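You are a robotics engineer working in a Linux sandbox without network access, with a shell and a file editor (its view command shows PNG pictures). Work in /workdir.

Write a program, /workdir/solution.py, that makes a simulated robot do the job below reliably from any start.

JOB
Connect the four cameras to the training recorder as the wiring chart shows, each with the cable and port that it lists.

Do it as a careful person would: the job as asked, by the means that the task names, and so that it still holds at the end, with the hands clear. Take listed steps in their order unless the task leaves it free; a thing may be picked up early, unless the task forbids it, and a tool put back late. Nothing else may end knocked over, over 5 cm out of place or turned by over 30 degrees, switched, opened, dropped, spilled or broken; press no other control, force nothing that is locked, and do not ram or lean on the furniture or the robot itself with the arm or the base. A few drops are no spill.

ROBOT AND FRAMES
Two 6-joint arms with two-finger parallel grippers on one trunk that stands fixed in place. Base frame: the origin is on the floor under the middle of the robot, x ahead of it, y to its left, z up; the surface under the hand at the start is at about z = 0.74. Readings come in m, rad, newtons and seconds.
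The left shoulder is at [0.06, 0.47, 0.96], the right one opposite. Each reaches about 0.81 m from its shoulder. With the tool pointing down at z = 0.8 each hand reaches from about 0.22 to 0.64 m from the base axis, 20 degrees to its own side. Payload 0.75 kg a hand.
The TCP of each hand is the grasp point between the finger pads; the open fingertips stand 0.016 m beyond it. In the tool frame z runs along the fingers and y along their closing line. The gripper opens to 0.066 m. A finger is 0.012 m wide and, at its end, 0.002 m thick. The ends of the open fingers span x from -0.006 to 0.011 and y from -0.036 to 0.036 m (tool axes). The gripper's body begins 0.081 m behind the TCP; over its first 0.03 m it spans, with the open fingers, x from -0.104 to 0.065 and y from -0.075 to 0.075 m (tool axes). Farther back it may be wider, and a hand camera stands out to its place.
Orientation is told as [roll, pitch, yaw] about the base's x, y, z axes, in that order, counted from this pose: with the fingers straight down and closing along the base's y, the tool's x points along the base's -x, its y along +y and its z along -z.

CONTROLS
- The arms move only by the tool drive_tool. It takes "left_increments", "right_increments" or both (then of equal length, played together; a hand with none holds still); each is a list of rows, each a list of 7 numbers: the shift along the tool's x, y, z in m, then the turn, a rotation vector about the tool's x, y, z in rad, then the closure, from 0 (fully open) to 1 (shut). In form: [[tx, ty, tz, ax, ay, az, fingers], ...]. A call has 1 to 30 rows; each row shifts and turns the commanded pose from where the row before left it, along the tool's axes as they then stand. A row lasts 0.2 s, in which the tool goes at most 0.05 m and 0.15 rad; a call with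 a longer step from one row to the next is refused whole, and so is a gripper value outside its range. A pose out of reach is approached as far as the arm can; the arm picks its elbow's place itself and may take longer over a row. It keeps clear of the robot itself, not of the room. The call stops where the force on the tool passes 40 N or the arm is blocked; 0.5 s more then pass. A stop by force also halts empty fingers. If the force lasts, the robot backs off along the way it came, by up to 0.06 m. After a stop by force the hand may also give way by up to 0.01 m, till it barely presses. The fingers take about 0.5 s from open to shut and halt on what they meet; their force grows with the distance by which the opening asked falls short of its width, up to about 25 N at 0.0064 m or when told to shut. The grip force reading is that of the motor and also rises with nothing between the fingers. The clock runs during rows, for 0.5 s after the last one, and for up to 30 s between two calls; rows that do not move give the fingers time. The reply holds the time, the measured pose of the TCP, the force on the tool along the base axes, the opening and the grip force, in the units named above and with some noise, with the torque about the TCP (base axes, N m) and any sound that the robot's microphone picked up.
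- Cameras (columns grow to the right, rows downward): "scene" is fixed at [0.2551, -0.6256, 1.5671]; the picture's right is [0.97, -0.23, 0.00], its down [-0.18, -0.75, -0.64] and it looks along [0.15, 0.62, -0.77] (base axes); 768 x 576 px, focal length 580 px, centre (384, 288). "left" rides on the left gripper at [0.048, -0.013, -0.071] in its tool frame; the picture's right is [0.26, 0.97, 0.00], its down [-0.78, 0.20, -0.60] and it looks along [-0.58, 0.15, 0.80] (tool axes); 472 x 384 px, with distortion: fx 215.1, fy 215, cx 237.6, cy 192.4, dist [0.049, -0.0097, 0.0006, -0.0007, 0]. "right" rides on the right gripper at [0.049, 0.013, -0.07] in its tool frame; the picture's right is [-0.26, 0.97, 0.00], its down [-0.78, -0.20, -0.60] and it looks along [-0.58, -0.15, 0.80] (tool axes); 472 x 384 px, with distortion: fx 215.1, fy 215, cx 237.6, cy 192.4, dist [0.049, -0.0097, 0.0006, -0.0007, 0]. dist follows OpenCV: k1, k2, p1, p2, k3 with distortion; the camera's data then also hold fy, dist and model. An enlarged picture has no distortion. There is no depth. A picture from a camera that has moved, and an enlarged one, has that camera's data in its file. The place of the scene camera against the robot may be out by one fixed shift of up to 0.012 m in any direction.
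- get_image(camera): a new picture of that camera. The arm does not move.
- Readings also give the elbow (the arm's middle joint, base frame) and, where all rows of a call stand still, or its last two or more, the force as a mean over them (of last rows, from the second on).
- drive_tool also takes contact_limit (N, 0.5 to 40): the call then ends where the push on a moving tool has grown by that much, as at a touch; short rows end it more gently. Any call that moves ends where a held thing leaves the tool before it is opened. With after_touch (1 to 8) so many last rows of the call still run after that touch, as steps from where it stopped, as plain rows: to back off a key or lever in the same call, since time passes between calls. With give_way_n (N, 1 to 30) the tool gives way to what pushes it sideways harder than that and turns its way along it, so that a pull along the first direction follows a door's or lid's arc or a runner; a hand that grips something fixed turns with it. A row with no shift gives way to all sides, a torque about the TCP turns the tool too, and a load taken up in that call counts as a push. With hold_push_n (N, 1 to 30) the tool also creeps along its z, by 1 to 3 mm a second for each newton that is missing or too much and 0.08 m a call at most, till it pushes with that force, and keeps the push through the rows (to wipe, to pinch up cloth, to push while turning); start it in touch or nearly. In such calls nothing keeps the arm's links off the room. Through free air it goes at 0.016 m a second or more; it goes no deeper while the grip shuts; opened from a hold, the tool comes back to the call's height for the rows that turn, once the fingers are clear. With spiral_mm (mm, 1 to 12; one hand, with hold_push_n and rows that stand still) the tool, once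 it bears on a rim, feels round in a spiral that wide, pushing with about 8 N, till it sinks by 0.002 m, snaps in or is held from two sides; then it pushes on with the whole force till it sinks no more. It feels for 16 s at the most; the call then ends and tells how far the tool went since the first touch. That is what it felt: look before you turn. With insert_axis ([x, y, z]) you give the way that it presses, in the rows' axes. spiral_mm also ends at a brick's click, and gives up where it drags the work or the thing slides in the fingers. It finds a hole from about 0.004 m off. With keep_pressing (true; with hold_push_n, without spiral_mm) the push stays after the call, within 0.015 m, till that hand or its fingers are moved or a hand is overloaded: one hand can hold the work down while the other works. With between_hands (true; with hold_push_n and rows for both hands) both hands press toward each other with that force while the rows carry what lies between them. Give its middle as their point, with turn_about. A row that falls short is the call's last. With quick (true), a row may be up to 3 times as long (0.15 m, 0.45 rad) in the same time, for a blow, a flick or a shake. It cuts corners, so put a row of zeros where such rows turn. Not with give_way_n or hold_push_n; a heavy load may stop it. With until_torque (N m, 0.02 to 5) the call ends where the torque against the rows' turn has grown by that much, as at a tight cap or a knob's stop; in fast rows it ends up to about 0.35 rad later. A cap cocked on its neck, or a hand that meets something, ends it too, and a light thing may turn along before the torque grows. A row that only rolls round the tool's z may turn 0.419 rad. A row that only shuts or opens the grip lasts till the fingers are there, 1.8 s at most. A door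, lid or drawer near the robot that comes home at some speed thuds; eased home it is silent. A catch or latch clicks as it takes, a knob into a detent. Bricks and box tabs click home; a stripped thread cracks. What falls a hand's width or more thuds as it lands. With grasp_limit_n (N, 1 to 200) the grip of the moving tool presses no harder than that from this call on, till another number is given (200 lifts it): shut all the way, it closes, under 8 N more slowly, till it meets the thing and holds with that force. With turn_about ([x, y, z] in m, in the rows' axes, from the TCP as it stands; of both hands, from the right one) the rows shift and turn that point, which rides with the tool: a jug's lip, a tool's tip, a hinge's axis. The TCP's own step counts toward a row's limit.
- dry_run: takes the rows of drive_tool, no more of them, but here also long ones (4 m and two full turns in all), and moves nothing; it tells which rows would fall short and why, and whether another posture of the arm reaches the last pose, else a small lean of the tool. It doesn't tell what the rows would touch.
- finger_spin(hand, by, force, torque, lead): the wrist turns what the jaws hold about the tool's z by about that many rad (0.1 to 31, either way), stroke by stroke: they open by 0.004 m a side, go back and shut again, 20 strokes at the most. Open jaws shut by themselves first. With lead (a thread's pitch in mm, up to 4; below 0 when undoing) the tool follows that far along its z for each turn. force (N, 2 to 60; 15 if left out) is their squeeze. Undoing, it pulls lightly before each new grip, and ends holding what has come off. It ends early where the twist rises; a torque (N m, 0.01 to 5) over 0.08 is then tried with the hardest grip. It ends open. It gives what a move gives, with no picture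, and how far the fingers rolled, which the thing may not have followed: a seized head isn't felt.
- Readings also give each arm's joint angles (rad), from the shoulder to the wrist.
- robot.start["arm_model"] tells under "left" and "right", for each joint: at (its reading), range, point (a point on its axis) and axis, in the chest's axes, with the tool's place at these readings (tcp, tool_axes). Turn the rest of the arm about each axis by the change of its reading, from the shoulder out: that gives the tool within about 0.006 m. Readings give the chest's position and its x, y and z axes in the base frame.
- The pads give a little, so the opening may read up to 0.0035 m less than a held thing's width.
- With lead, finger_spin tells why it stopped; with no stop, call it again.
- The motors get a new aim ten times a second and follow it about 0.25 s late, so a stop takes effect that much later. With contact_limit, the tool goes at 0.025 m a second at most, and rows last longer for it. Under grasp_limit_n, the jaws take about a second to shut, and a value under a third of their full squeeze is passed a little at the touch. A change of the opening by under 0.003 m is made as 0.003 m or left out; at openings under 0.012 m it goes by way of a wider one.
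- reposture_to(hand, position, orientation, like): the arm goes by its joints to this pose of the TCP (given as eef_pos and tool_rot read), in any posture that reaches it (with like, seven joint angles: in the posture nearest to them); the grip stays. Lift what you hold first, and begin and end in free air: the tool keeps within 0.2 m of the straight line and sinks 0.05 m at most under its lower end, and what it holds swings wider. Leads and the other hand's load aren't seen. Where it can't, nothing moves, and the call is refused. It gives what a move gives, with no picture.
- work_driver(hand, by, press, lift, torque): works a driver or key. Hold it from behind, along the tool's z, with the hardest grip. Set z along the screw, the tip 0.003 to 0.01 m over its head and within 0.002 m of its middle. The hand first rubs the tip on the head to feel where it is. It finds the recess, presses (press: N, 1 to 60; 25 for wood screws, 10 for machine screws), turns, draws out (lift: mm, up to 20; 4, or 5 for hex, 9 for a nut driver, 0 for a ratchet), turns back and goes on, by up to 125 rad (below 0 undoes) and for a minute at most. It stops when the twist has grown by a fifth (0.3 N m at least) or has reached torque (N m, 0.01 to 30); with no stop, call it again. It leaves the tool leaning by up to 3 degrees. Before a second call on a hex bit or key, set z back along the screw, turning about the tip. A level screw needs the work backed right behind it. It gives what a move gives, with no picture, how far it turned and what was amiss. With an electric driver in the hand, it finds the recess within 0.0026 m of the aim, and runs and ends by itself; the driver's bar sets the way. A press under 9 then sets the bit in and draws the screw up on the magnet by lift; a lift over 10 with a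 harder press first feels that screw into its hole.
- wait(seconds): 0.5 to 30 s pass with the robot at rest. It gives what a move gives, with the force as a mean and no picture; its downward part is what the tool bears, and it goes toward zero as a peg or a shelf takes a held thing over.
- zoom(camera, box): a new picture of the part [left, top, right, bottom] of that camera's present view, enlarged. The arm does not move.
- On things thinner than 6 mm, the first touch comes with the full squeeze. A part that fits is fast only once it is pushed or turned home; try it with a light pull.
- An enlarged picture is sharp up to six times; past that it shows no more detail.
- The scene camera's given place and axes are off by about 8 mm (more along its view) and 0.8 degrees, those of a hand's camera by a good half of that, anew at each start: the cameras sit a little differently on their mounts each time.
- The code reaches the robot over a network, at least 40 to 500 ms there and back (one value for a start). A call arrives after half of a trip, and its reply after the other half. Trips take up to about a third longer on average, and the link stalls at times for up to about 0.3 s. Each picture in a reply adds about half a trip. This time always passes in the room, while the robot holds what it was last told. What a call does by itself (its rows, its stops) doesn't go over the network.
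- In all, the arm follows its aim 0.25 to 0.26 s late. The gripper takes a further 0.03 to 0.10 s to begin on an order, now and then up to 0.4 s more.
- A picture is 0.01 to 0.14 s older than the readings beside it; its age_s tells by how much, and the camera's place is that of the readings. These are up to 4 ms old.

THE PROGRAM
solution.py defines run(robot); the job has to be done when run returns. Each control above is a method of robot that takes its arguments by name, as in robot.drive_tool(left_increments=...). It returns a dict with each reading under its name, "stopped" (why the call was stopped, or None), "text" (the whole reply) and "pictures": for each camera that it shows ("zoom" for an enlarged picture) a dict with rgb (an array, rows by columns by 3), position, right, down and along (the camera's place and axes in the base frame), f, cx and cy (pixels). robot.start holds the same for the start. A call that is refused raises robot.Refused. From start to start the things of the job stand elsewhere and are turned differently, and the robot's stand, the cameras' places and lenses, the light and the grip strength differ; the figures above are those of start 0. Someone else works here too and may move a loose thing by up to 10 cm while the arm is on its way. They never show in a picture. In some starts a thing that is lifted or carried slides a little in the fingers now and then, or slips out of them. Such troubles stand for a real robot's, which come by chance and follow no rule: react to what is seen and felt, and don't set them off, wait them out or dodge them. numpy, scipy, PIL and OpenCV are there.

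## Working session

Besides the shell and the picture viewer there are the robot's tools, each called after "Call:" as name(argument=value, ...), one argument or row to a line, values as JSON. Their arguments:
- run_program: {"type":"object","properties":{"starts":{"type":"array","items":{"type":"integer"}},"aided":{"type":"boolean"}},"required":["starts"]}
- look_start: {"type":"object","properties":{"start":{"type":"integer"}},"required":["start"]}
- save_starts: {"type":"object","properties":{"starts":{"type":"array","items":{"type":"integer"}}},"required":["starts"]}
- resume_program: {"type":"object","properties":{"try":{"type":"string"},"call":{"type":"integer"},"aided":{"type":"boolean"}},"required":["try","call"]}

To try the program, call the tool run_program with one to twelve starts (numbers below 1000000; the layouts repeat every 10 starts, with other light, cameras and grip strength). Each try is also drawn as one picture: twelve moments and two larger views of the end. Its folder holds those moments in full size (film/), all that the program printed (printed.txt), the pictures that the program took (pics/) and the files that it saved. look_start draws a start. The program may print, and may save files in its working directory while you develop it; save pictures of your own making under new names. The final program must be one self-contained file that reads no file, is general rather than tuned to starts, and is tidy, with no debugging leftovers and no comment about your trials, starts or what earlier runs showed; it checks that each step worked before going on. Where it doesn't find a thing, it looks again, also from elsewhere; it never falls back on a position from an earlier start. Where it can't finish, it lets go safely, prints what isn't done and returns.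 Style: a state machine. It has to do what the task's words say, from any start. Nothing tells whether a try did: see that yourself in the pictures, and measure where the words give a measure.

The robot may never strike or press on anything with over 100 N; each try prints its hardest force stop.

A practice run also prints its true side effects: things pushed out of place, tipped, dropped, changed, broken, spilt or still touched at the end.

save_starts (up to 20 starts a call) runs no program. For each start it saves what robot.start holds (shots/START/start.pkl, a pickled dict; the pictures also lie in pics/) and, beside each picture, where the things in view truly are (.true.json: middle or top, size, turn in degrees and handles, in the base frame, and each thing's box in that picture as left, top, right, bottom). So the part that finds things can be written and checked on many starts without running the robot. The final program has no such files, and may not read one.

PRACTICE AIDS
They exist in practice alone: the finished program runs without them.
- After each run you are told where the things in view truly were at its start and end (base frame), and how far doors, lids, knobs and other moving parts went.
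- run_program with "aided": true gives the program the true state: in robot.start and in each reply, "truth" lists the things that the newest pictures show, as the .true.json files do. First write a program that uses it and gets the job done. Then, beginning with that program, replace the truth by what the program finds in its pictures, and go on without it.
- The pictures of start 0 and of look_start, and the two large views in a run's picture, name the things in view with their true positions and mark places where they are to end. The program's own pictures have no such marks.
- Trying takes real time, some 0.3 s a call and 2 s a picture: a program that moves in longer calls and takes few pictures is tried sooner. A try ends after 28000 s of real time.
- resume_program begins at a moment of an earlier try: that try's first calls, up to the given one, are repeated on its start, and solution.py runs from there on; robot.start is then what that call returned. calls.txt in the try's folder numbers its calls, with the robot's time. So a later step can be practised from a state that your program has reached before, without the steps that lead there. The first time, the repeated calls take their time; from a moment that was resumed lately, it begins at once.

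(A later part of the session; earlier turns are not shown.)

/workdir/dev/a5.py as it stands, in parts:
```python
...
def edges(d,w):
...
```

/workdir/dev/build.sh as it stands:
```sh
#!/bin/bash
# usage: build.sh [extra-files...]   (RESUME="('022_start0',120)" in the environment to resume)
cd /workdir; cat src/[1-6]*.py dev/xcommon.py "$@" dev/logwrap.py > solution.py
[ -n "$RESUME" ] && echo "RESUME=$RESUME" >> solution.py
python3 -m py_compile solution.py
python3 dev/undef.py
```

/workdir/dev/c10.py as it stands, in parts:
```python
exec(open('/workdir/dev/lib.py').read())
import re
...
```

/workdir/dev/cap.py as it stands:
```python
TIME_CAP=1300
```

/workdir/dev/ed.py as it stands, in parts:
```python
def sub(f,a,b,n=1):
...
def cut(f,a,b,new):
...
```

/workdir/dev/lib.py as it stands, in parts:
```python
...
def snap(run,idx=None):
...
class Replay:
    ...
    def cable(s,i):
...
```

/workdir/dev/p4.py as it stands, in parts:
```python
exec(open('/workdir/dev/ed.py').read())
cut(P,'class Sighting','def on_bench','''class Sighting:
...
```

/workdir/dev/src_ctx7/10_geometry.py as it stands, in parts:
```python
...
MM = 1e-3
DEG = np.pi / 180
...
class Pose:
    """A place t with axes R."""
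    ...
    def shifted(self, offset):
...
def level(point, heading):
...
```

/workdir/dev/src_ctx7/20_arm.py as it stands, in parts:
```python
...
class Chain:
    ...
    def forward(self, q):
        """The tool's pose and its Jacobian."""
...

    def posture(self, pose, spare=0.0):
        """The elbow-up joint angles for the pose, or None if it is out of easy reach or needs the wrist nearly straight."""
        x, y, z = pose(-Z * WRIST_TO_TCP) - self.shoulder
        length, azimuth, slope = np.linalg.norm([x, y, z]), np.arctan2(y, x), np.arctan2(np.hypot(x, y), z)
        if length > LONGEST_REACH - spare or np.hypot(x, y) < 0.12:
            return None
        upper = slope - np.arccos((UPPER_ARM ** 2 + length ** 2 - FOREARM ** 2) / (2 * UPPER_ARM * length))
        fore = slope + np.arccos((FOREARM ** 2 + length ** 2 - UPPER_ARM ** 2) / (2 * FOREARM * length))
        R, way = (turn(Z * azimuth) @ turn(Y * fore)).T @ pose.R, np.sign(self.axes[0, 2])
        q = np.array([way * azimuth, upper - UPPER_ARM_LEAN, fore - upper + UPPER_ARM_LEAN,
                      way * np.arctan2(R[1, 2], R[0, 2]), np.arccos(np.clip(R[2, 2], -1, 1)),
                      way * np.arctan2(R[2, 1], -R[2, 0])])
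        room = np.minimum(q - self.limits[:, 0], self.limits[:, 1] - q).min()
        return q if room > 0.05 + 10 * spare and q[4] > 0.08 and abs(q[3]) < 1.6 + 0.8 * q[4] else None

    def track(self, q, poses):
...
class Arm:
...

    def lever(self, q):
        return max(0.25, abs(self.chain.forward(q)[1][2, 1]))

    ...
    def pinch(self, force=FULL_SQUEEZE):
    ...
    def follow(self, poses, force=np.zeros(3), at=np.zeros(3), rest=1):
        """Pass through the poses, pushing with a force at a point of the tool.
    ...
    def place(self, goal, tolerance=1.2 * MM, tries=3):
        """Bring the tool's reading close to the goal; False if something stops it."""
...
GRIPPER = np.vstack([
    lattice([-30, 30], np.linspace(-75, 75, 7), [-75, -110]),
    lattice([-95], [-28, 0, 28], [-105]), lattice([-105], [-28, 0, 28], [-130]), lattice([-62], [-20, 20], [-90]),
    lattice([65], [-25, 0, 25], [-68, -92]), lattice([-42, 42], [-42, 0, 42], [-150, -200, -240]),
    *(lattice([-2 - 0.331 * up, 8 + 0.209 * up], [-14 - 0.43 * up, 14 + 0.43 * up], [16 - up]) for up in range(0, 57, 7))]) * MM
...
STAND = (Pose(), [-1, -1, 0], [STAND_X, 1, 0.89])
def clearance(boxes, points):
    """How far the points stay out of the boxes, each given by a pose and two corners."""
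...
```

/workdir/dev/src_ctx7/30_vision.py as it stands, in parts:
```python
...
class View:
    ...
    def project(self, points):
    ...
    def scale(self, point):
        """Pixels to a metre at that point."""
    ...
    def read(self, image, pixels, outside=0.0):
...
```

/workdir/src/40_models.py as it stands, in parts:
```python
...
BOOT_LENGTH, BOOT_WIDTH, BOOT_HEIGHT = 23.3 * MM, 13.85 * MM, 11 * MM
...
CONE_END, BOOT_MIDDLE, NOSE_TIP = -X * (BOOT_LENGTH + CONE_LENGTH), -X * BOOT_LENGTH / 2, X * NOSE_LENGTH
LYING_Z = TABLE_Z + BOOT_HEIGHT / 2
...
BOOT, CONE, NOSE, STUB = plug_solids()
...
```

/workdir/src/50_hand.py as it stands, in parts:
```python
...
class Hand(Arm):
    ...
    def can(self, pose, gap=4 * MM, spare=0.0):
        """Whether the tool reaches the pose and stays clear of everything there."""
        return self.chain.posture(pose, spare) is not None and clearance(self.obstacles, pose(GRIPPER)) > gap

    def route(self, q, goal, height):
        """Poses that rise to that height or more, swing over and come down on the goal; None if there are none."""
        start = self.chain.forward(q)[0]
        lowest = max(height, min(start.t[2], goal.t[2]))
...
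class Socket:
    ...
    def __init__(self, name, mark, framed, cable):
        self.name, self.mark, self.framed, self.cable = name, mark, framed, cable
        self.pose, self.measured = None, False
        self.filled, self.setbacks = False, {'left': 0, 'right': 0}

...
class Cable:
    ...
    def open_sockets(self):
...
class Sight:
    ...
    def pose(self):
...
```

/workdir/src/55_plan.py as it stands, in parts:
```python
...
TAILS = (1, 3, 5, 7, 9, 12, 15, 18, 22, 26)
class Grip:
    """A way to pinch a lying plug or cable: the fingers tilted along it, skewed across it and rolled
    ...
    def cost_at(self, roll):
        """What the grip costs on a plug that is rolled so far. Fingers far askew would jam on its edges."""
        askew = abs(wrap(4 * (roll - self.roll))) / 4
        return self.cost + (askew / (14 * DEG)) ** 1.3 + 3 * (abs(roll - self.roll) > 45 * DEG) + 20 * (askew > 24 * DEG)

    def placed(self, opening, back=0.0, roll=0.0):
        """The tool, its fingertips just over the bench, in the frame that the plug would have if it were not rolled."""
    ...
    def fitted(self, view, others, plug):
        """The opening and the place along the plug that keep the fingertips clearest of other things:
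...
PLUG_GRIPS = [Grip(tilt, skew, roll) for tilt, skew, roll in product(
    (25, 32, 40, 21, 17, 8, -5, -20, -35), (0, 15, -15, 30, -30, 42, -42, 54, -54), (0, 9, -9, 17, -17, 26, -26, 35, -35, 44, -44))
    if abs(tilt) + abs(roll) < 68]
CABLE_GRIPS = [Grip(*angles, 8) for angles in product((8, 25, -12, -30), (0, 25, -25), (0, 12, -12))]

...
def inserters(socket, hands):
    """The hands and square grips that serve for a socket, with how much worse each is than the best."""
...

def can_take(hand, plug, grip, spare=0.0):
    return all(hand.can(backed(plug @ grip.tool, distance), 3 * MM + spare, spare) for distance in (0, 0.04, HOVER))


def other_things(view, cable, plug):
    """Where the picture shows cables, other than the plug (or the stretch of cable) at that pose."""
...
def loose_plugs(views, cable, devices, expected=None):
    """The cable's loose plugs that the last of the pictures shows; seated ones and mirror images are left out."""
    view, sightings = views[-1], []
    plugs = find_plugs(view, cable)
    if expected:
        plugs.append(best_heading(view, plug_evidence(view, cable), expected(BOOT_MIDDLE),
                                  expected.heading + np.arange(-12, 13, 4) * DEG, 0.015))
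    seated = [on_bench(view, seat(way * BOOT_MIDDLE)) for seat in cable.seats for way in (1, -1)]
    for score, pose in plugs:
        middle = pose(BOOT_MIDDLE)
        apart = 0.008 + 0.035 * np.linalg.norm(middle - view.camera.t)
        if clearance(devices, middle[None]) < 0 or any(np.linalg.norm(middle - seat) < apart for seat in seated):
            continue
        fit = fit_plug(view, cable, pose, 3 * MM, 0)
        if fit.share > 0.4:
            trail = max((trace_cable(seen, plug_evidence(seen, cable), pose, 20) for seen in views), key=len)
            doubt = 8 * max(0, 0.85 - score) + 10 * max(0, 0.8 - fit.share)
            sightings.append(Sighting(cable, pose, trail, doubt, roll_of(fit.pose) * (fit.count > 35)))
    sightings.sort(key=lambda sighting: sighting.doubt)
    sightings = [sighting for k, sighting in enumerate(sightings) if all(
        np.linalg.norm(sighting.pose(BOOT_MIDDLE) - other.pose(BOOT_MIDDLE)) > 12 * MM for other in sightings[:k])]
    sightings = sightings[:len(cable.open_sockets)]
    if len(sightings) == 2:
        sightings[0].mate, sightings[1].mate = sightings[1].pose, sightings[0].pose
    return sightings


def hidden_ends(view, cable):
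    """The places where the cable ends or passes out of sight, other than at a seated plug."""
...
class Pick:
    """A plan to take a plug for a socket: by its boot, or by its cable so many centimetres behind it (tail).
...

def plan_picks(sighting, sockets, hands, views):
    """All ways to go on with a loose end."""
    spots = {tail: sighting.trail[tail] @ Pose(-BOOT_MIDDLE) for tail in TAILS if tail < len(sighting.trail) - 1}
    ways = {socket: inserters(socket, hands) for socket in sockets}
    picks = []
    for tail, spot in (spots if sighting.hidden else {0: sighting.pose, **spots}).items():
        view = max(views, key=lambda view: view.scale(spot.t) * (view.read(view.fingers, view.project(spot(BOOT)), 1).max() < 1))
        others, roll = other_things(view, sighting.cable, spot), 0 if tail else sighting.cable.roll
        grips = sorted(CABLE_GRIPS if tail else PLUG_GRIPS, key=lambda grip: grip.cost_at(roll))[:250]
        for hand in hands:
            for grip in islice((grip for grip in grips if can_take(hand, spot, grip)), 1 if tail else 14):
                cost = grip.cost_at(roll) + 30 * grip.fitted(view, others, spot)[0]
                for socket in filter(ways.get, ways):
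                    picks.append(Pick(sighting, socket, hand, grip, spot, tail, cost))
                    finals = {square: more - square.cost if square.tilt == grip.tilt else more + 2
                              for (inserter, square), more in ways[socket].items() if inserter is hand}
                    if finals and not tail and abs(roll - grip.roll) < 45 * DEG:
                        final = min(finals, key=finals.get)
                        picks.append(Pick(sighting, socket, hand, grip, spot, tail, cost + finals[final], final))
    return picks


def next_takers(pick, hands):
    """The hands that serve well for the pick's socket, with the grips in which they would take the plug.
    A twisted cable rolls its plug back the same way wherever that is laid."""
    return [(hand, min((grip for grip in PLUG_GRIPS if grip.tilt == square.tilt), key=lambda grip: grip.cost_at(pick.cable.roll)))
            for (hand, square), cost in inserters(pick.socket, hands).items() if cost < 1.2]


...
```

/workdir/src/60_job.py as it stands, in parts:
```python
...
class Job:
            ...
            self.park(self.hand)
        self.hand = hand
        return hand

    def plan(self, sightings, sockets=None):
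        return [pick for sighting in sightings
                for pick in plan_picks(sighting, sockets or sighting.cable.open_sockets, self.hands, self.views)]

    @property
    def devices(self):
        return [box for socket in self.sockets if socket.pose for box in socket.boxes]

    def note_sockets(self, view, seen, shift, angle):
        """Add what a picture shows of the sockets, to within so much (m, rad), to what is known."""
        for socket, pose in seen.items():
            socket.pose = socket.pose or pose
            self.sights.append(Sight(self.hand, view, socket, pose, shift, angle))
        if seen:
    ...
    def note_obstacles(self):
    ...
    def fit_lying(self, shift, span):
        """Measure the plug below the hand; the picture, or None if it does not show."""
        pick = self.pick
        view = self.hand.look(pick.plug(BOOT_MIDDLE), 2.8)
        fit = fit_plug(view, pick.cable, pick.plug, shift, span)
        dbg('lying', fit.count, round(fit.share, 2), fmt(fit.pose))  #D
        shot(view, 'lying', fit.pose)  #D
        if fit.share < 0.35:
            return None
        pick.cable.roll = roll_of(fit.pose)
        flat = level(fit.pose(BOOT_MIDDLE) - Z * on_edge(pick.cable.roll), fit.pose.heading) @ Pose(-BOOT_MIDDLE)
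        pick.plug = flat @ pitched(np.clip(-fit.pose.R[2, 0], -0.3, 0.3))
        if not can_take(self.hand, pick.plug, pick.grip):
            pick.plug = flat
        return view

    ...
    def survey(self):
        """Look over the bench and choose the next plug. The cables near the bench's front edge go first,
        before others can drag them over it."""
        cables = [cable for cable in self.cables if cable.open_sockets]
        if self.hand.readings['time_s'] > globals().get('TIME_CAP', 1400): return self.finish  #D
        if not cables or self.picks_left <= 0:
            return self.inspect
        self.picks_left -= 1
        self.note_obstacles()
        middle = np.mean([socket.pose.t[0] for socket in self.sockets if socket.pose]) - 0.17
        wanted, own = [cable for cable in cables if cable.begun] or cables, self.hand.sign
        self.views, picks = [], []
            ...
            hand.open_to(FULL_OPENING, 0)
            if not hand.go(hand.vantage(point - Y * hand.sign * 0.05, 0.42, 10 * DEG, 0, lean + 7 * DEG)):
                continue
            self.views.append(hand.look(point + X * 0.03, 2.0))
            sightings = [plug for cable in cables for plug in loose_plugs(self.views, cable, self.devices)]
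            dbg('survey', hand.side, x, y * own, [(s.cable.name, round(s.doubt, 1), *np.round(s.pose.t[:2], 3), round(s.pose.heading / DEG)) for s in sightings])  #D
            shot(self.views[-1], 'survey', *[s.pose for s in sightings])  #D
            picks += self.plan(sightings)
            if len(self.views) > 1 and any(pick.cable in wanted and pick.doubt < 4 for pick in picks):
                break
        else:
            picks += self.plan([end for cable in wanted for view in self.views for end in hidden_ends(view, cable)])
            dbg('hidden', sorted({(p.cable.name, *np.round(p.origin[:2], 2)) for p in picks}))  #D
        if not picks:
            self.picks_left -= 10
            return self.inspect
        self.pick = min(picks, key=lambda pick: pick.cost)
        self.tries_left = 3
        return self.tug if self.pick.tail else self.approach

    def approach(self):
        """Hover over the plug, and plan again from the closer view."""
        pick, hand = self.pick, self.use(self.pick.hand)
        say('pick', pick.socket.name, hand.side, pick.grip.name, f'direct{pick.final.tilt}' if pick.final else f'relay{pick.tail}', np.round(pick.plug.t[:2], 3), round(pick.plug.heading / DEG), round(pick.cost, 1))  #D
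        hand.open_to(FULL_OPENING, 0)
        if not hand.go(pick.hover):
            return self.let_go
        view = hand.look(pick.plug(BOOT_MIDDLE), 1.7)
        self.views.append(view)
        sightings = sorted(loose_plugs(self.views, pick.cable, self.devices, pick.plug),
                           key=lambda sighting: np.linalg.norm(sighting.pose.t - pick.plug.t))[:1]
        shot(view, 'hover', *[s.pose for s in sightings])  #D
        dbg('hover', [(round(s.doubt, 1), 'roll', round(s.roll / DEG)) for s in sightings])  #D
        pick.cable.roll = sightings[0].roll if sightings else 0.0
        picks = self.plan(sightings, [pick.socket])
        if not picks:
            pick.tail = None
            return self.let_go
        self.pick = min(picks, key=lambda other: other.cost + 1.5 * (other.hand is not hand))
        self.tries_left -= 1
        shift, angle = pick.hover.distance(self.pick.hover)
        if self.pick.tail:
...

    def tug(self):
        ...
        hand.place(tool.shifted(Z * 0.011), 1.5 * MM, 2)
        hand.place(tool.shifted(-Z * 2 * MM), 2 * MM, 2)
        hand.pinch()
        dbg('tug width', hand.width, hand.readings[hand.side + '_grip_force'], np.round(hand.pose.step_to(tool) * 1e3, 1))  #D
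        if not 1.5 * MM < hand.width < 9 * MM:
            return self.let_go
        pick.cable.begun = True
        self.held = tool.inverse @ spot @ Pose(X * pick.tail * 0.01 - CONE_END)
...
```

View /tmp/m.png

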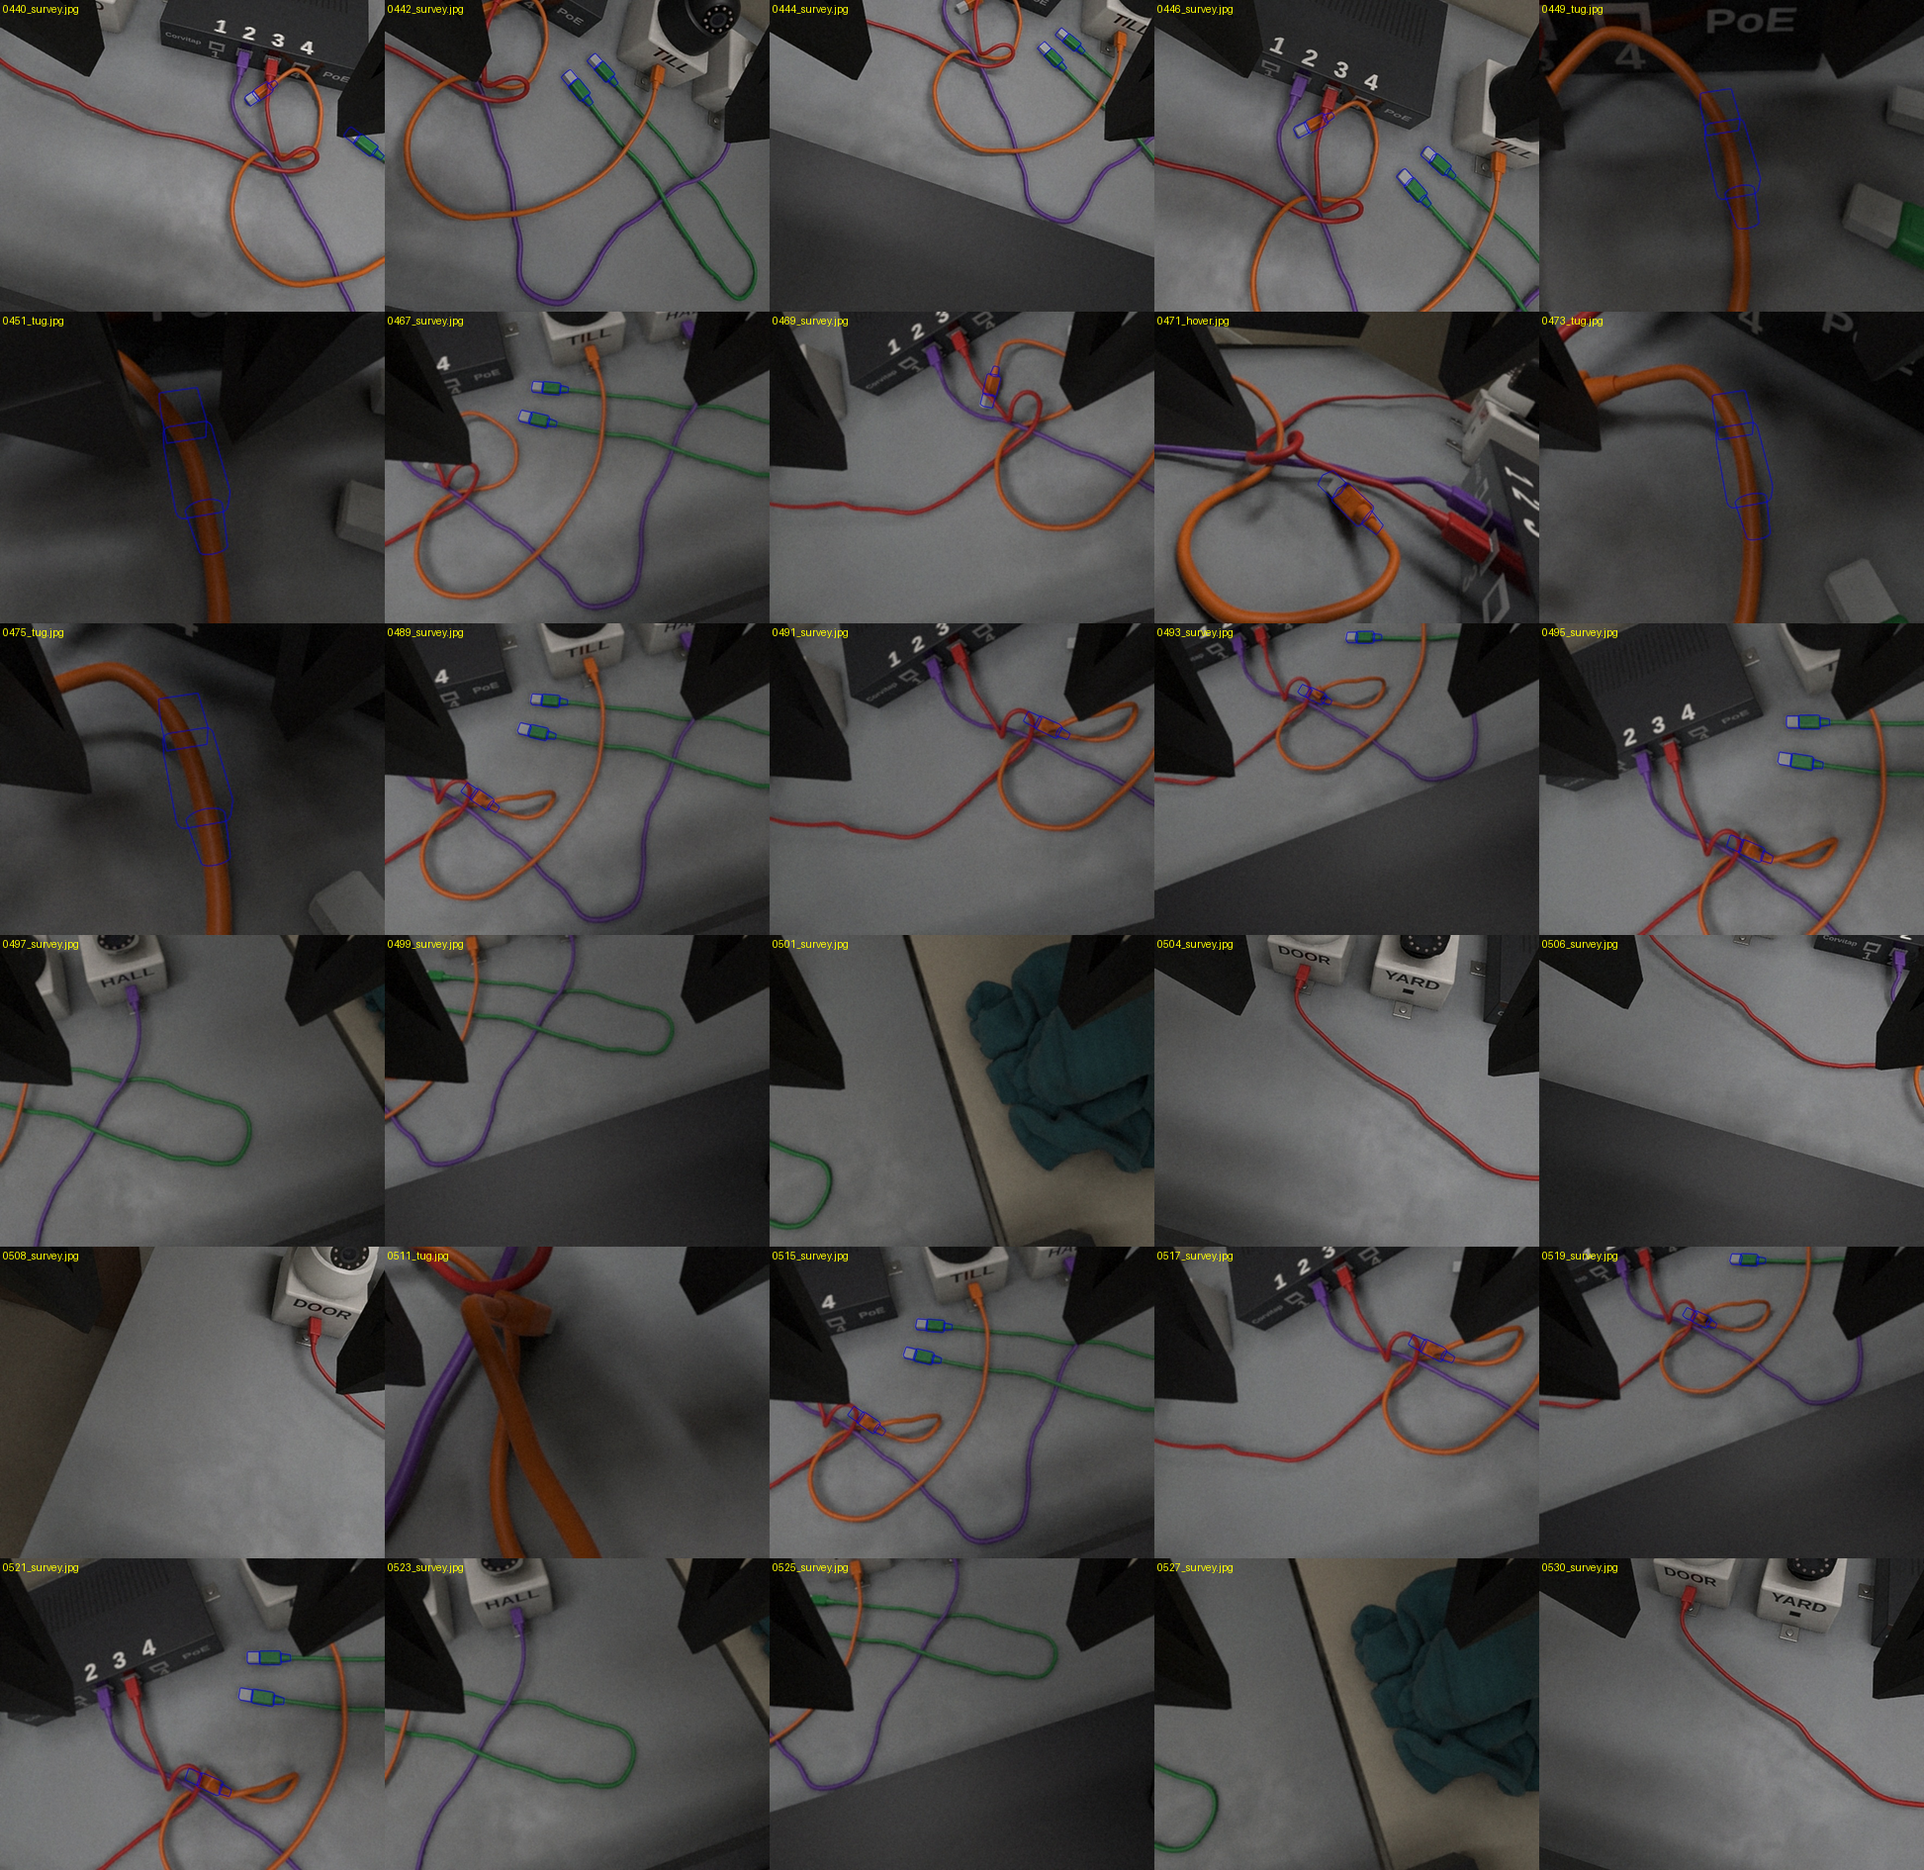

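```bash
cd /workdir && rm -rf dev/src_ctx8 && cp -r src dev/src_ctx8 && cat dev/ed.py && grep -n "chain.posture\|begun" src/*.py | cut -c1-170
```

```text
def sub(f,a,b,n=1):
    f='/workdir/src/'+f
    s=open(f).read(); assert s.count(a)>=1,(f,a)
    if n==1: assert s.count(a)==1,(f,a,s.count(a))
    open(f,'w').write(s.replace(a,b))
def cut(f,a,b,new):
    f='/workdir/src/'+f
    s=open(f).read(); assert s.count(a)==1,(f,a,s.count(a)); i=s.index(a); j=s.index(b,i+1) if b else len(s)
    open(f,'w').write(s[:i]+new+s[j:])
A,V,M,H,P,J='20_arm.py','30_vision.py','40_models.py','50_hand.py','55_plan.py','60_job.py'
src/50_hand.py:28:        return self.chain.posture(pose, spare) is not None and clearance(self.obstacles, pose(GRIPPER)) > gap
src/50_hand.py:39:            first, last = self.chain.track(q, rise), self.chain.posture(over, -5 * MM)
src/50_hand.py:57:                legs = self.route(self.joints, via, height), self.route(self.chain.posture(via), goal, height)
src/50_hand.py:86:            if self.can(pose, 0.012) and self.chain.posture(pose)[4] > 0.25:
src/50_hand.py:139:        self.begun, self.roll, self.tried, self.laid = False, 0.0, [], []
src/55_plan.py:67:    return (100 * max(0, stretch - 0.545) + 12 * max(0, 0.25 - hand.chain.posture(before)[4])
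src/55_plan.py:176:        self.cost += 0 if self.cable.begun else 30 + 60 * (self.origin[0] + (sighting.mate or self.plug).t[0])
src/60_job.py:233:        wanted, own = [cable for cable in cables if cable.begun] or cables, self.hand.sign
src/60_job.py:309:        pick.cable.begun = True
src/60_job.py:354:        self.pick.cable.begun = True
```

```bash
cd /workdir && cat > /tmp/e.py <<'EOF'
exec(open('/workdir/dev/ed.py').read())
sub(A,'''    def posture(self, pose, spare=0.0):
        """The elbow-up joint angles for the pose, or None if it is out of easy reach or needs the wrist nearly straight."""
''','''    def elbow_up(self, pose, spare):
        """The joint angles for the pose, or None if it is out of easy reach or needs the wrist nearly straight."""
''')
sub(A,'''        room = np.minimum(q - self.limits[:, 0], self.limits[:, 1] - q).min()
        return q if room > 0.05 + 10 * spare and q[4] > 0.08 and abs(q[3]) < 1.6 + 0.8 * q[4] else None
''','''        return q if q[4] > 0.08 and abs(q[3]) < 1.6 + 0.8 * q[4] else None
''')
sub(A,'''    def lever(self, q):''','''    def posture(self, pose, spare=0.0):
        """The joint angles for the pose, or None if it leaves too little to spare of the reach or a joint's range."""
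        q = self.chain.elbow_up(pose, spare)
        room = -1 if q is None else ((q - self.bias - self.chain.limits.T) * [[1], [-1]]).min()
        return q if room > 0.06 + 10 * spare else None

    def lever(self, q):''')
sub(H,'''        """Whether the tool reaches the pose and stays clear of everything there."""
        return self.chain.posture(pose, spare) is not None and clearance(self.obstacles, pose(GRIPPER)) > gap
''','''        """Whether the tool reaches the pose and stays clear of everything there.
        The robot itself keeps it off the stand, going by the readings."""
        q = self.posture(pose, spare)
        return (q is not None and clearance(self.obstacles, pose(GRIPPER)) > gap
                and clearance([STAND], self.chain.forward(q - self.bias)[0](GRIPPER)) > gap + 4 * MM)
''')
sub(H,'chain.posture(','posture(',9)
sub(P,'chain.posture(','posture(',9)
sub(H,"self.begun, self.roll, self.tried, self.laid = False, 0.0, [], []","self.roll, self.tried, self.laid = 0.0, [], []")
sub(H,"self.filled, self.setbacks = False, {'left': 0, 'right': 0}","self.begun, self.filled, self.setbacks = False, False, {'left': 0, 'right': 0}")
sub(P,'''        self.cost += 0 if self.cable.begun else 30 + 60 * (self.origin[0] + (sighting.mate or self.plug).t[0])
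        other, = (s for s in self.cable.sockets if s is not socket)
        self.cost += 7 * (socket.framed and not other.filled)
''','''        ahead = self.origin[0] + (sighting.mate or self.plug).t[0]
        self.cost += 0 if socket.begun else 170 - 60 * ahead if socket.framed else 30 + 60 * ahead
        other, = (s for s in self.cable.sockets if s is not socket)
''')
sub(P,"def can_take(hand, plug, grip, spare=0.0):","def can_take(hand, plug, grip, spare=4 * MM):")
sub(J,"if not can_take(self.hand, pick.plug, pick.grip):","if not can_take(self.hand, pick.plug, pick.grip, 0):")
cut(J,"    def plan(self, sightings, sockets=None):","    @property\n    def devices",'''    def plan(self, sightings):
        return [pick for sighting in sightings for pick in plan_picks(sighting, self.hands, self.views)]

''')
sub(J,"picks = self.plan(sightings, [pick.socket])","picks = self.plan(sightings)")
sub(J,'''        """Look over the bench and choose the next plug. The cables near the bench's front edge go first,
        before others can drag them over it."""
''','''        """Look over the bench and choose the next plug. The cameras come first, so that no loose end is dragged
        under the recorder's leads, and first of all those whose cables might be swept over the bench's front edge."""
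''')
sub(J,'''        wanted, own = [cable for cable in cables if cable.begun] or cables, self.hand.sign
        self.views, picks = [], []
''','''        due = [cable.open_sockets[0] for cable in cables]
        due = [socket for socket in due if socket.begun] or [socket for socket in due if not socket.framed] or due
        self.views, picks, own = [], [], self.hand.sign
''')
sub(J,"any(pick.cable in wanted and pick.doubt < 4 for pick in picks)","any(pick.socket in due and pick.doubt < 4 for pick in picks)")
sub(J,"[end for cable in wanted for view in self.views for end in hidden_ends(view, cable)]","[end for socket in due for view in self.views for end in hidden_ends(view, socket.cable)]")
sub(J,"        pick.cable.begun = True\n        self.held = tool","        pick.socket.begun = True\n        self.held = tool")
sub(J,"self.pick.cable.begun = True","self.pick.socket.begun = True")
cut(P,"def plan_picks(sighting, sockets, hands, views):","def next_takers",'''def plan_picks(sighting, hands, views):
    """All ways to go on with a loose end toward its cable's next socket."""
    spots = {tail: sighting.trail[tail] @ Pose(-BOOT_MIDDLE) for tail in TAILS if tail < len(sighting.trail) - 1}
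    socket = sighting.cable.open_sockets[0]
    ways, picks = inserters(socket, hands), []
    for tail, spot in (spots if sighting.hidden else {0: sighting.pose, **spots}).items():
        view = max(views, key=lambda view: view.scale(spot.t) * (view.read(view.fingers, view.project(spot(BOOT)), 1).max() < 1))
        others, roll = other_things(view, sighting.cable, spot), 0 if tail else sighting.cable.roll
        grips = sorted(CABLE_GRIPS if tail else PLUG_GRIPS, key=lambda grip: grip.cost_at(roll))[:250]
        for hand in hands if ways else ():
            for grip in islice((grip for grip in grips if can_take(hand, spot, grip)), 1 if tail else 14):
                cost = grip.cost_at(roll) + 30 * grip.fitted(view, others, spot)[0]
                picks.append(Pick(sighting, socket, hand, grip, spot, tail, cost))
                finals = {square: more - square.cost if square.tilt == grip.tilt else more + 2
                          for (inserter, square), more in ways.items() if inserter is hand}
                if finals and not tail and abs(roll - grip.roll) < 45 * DEG:
                    final = min(finals, key=finals.get)
                    picks.append(Pick(sighting, socket, hand, grip, spot, tail, cost + finals[final], final))
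    return picks


''')
EOF
python3 /tmp/e.py && echo "TIME_CAP=1700" > dev/cap.py && dev/build.sh dev/cap.py && cat > dev/c11.py <<'EOF'
exec(open('/workdir/dev/lib.py').read())
import time
job=snap('038_start119',130)
job.note_obstacles()
for h in job.hands:
  print(h.side,np.round(h.bias/DEG,1))
  for y,hd in ((0.15,-90),(0.2,-75),(0.2,-105),(0.05,-100)):
    y*=h.sign;hd*=h.sign
    row=[]
    for x in (0.17,0.185,0.2,0.215,0.23,0.245,0.26,0.275):
        p=level([x,y,LYING_Z],hd*DEG)
        g=next((g for g in sorted(PLUG_GRIPS,key=lambda g:g.cost_at(0))[:250] if can_take(h,p,g)),None)
        c=next((g for g in sorted(CABLE_GRIPS,key=lambda g:g.cost_at(0)) if can_take(h,p,g)),None)
        row.append(f"{x}:{g and g.name}{'+' if c else '-'}".replace(' ',''))
    print(y,hd,*row)
EOF
python3 dev/c11.py
```

```text
Traceback (most recent call last):
  File "/workdir/dev/c11.py", line 3, in <module>
    job=snap('038_start119',130)
  File "<string>", line 42, in snap
KeyError: 130
```

```bash
cd /workdir && sed -i 's/,130)/,126)/' dev/c11.py && python3 dev/c11.py
```

```text
left [-2.2  0.5 -0.9  3.   1.2  0.7]
0.15 -90 0.17:None- 0.185:None- 0.2:None- 0.215:(25,-42,-17)- 0.23:(32,-15,-17)+ 0.245:(25,0,-17)+ 0.26:(25,0,-9)+ 0.275:(25,0,0)+
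0.2 -75 0.17:None- 0.185:None- 0.2:None- 0.215:None- 0.23:(25,-42,-17)+ 0.245:(25,-15,-17)+ 0.26:(25,-15,-9)+ 0.275:(25,-15,0)+
0.2 -105 0.17:None- 0.185:None- 0.2:(40,-42,-9)- 0.215:(40,-30,0)- 0.23:(25,0,-17)+ 0.245:(25,0,-9)+ 0.26:(25,0,0)+ 0.275:(25,0,0)+
0.05 -100 0.17:None- 0.185:None- 0.2:None- 0.215:(40,-30,-9)- 0.23:(25,-30,-9)+ 0.245:(25,-15,-9)+ 0.26:(25,-15,0)+ 0.275:(25,0,0)+
right [ 0.1 -0.1 -0.   0.9 -3.5 -0.5]
-0.15 90 0.17:None- 0.185:None- 0.2:None- 0.215:(32,42,9)- 0.23:(25,15,17)+ 0.245:(25,15,9)+ 0.26:(25,15,0)+ 0.275:(25,0,0)+
-0.2 75 0.17:None- 0.185:None- 0.2:None- 0.215:None+ 0.23:(25,30,17)+ 0.245:(25,30,9)+ 0.26:(25,15,9)+ 0.275:(25,15,0)+
-0.2 105 0.17:None- 0.185:None- 0.2:(40,30,9)- 0.215:(25,15,17)- 0.23:(25,15,9)+ 0.245:(25,15,0)+ 0.26:(25,0,0)+ 0.275:(25,0,0)+
-0.05 100 0.17:None- 0.185:None- 0.2:(32,42,9)- 0.215:(32,30,9)- 0.23:(25,0,17)+ 0.245:(25,0,9)+ 0.26:(25,0,0)+ 0.275:(25,0,0)+
```

```bash
cd /workdir && cat > /tmp/e.py <<'EOF'
exec(open('/workdir/dev/ed.py').read())
sub(P,"product((8, 25, -12, -30), (0, 25, -25), (0, 12, -12))]","product((8, 25, -12, -30), (0, 25, -25), (0, 12, -12, 24, -24, 36, -36))]")
sub(P,'''        """What the grip costs on a plug that is rolled so far. Fingers far askew would jam on its edges."""
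''','''        """What the grip costs on a plug that is rolled so far, or on a cable (None). Fingers far askew would jam on a plug's edges."""
        if roll is None:
            return self.cost
''')
sub(P,"other_things(view, sighting.cable, spot), 0 if tail else sighting.cable.roll","other_things(view, sighting.cable, spot), None if tail else sighting.cable.roll")
sub(J,'''        hand.place(tool.shifted(-Z * 2 * MM), 2 * MM, 2)
        hand.pinch()
''','''        hand.place(tool.shifted(-Z * 2 * MM), 2 * MM, 2)
        if pick.grip.roll:
            tool = spot @ Pose(-BOOT_MIDDLE) @ pick.grip.placed(4 * MM)
            hand.follow([tool.shifted(-Z * 2 * MM)], -Z * 3, rest=0)
        hand.pinch()
''')
EOF
python3 /tmp/e.py && sed -i 's/sorted(CABLE_GRIPS,key=lambda g:g.cost_at(0))/sorted(CABLE_GRIPS,key=lambda g:g.cost_at(None))/; s/{.+. if c else .-.}/\/{c and c.name}/' dev/c11.py && cat >> dev/c11.py <<'EOF'
for G in (CABLE_GRIPS,PLUG_GRIPS):
    print(sorted({(round(float(g.tool(GRIPPER[:-36])[:,2].min()+BOOT_HEIGHT/2)*1e3),g.name[0],abs(g.name[2])) for g in G})[:8])
g=Grip(8,0,24,8); print(g.placed(0.02).t*1e3,g.placed(0.004).t*1e3)
EOF
python3 dev/c11.py | cut -c1-250
```

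```text
left [-2.2  0.5 -0.9  3.   1.2  0.7]
0.15 -90 0.17:None/None 0.185:None/None 0.2:None/(8,0,-36) 0.215:(25,-42,-17)/(8,0,-36) 0.23:(32,-15,-17)/(8,0,-24) 0.245:(25,0,-17)/(8,0,-24) 0.26:(25,0,-9)/(8,0,-12) 0.275:(25,0,0)/(8,0,0)
0.2 -75 0.17:None/None 0.185:None/None 0.2:None/(8,-25,-36) 0.215:None/(8,0,-36) 0.23:(25,-42,-17)/(8,0,-36) 0.245:(25,-15,-17)/(8,0,-24) 0.26:(25,-15,-9)/(8,0,-12) 0.275:(25,-15,0)/(8,0,-12)
0.2 -105 0.17:None/None 0.185:None/None 0.2:(40,-42,-9)/(8,0,-36) 0.215:(40,-30,0)/(8,0,-36) 0.23:(25,0,-17)/(8,0,-24) 0.245:(25,0,-9)/(8,0,-12) 0.26:(25,0,0)/(8,0,-12) 0.275:(25,0,0)/(8,0,0)
0.05 -100 0.17:None/None 0.185:None/None 0.2:None/(8,0,-36) 0.215:(40,-30,-9)/(8,0,-36) 0.23:(25,-30,-9)/(8,0,-24) 0.245:(25,-15,-9)/(8,0,-24) 0.26:(25,-15,0)/(8,0,-12) 0.275:(25,0,0)/(8,0,0)
right [ 0.1 -0.1 -0.   0.9 -3.5 -0.5]
-0.15 90 0.17:None/None 0.185:None/None 0.2:None/(8,0,36) 0.215:(32,42,9)/(8,0,36) 0.23:(25,15,17)/(8,0,24) 0.245:(25,15,9)/(8,0,12) 0.26:(25,15,0)/(8,0,0) 0.275:(25,0,0)/(8,0,0)
-0.2 75 0.17:None/None 0.185:None/None 0.2:None/(8,25,36) 0.215:None/(8,0,36) 0.23:(25,30,17)/(8,0,24) 0.245:(25,30,9)/(8,0,24) 0.26:(25,15,9)/(8,0,12) 0.275:(25,15,0)/(8,0,0)
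-0.2 105 0.17:None/None 0.185:None/None 0.2:(40,30,9)/(8,0,36) 0.215:(25,15,17)/(8,0,24) 0.23:(25,15,9)/(8,0,24) 0.245:(25,15,0)/(8,0,12) 0.26:(25,0,0)/(8,0,0) 0.275:(25,0,0)/(8,0,0)
-0.05 100 0.17:None/None 0.185:None/None 0.2:(32,42,9)/(8,0,36) 0.215:(32,30,9)/(8,0,24) 0.23:(25,0,17)/(8,0,24) 0.245:(25,0,9)/(8,0,12) 0.26:(25,0,0)/(8,0,0) 0.275:(25,0,0)/(8,0,0)
[(18, -30, 36), (19, -30, 36), (24, 25, 36), (26, 25, 36), (32, -12, 36), (34, -12, 36), (35, -30, 24), (36, 8, 36)]
[(13, -20, 44), (14, -20, 44), (14, 21, 44), (15, 21, 44), (16, -20, 44), (17, 17, 44), (17, 21, 44), (18, -20, 44)]
[-10.9  -7.1  16. ] [-10.9  -5.7  12.7]
```

```bash
cd /workdir && sed -i 's/trace_cable(seen, plug_evidence(seen, cable), pose, 20)/trace_cable(seen, plug_evidence(seen, cable), pose, 28)/' src/55_plan.py && dev/build.sh dev/cap.py
```

```text
(no output)
```

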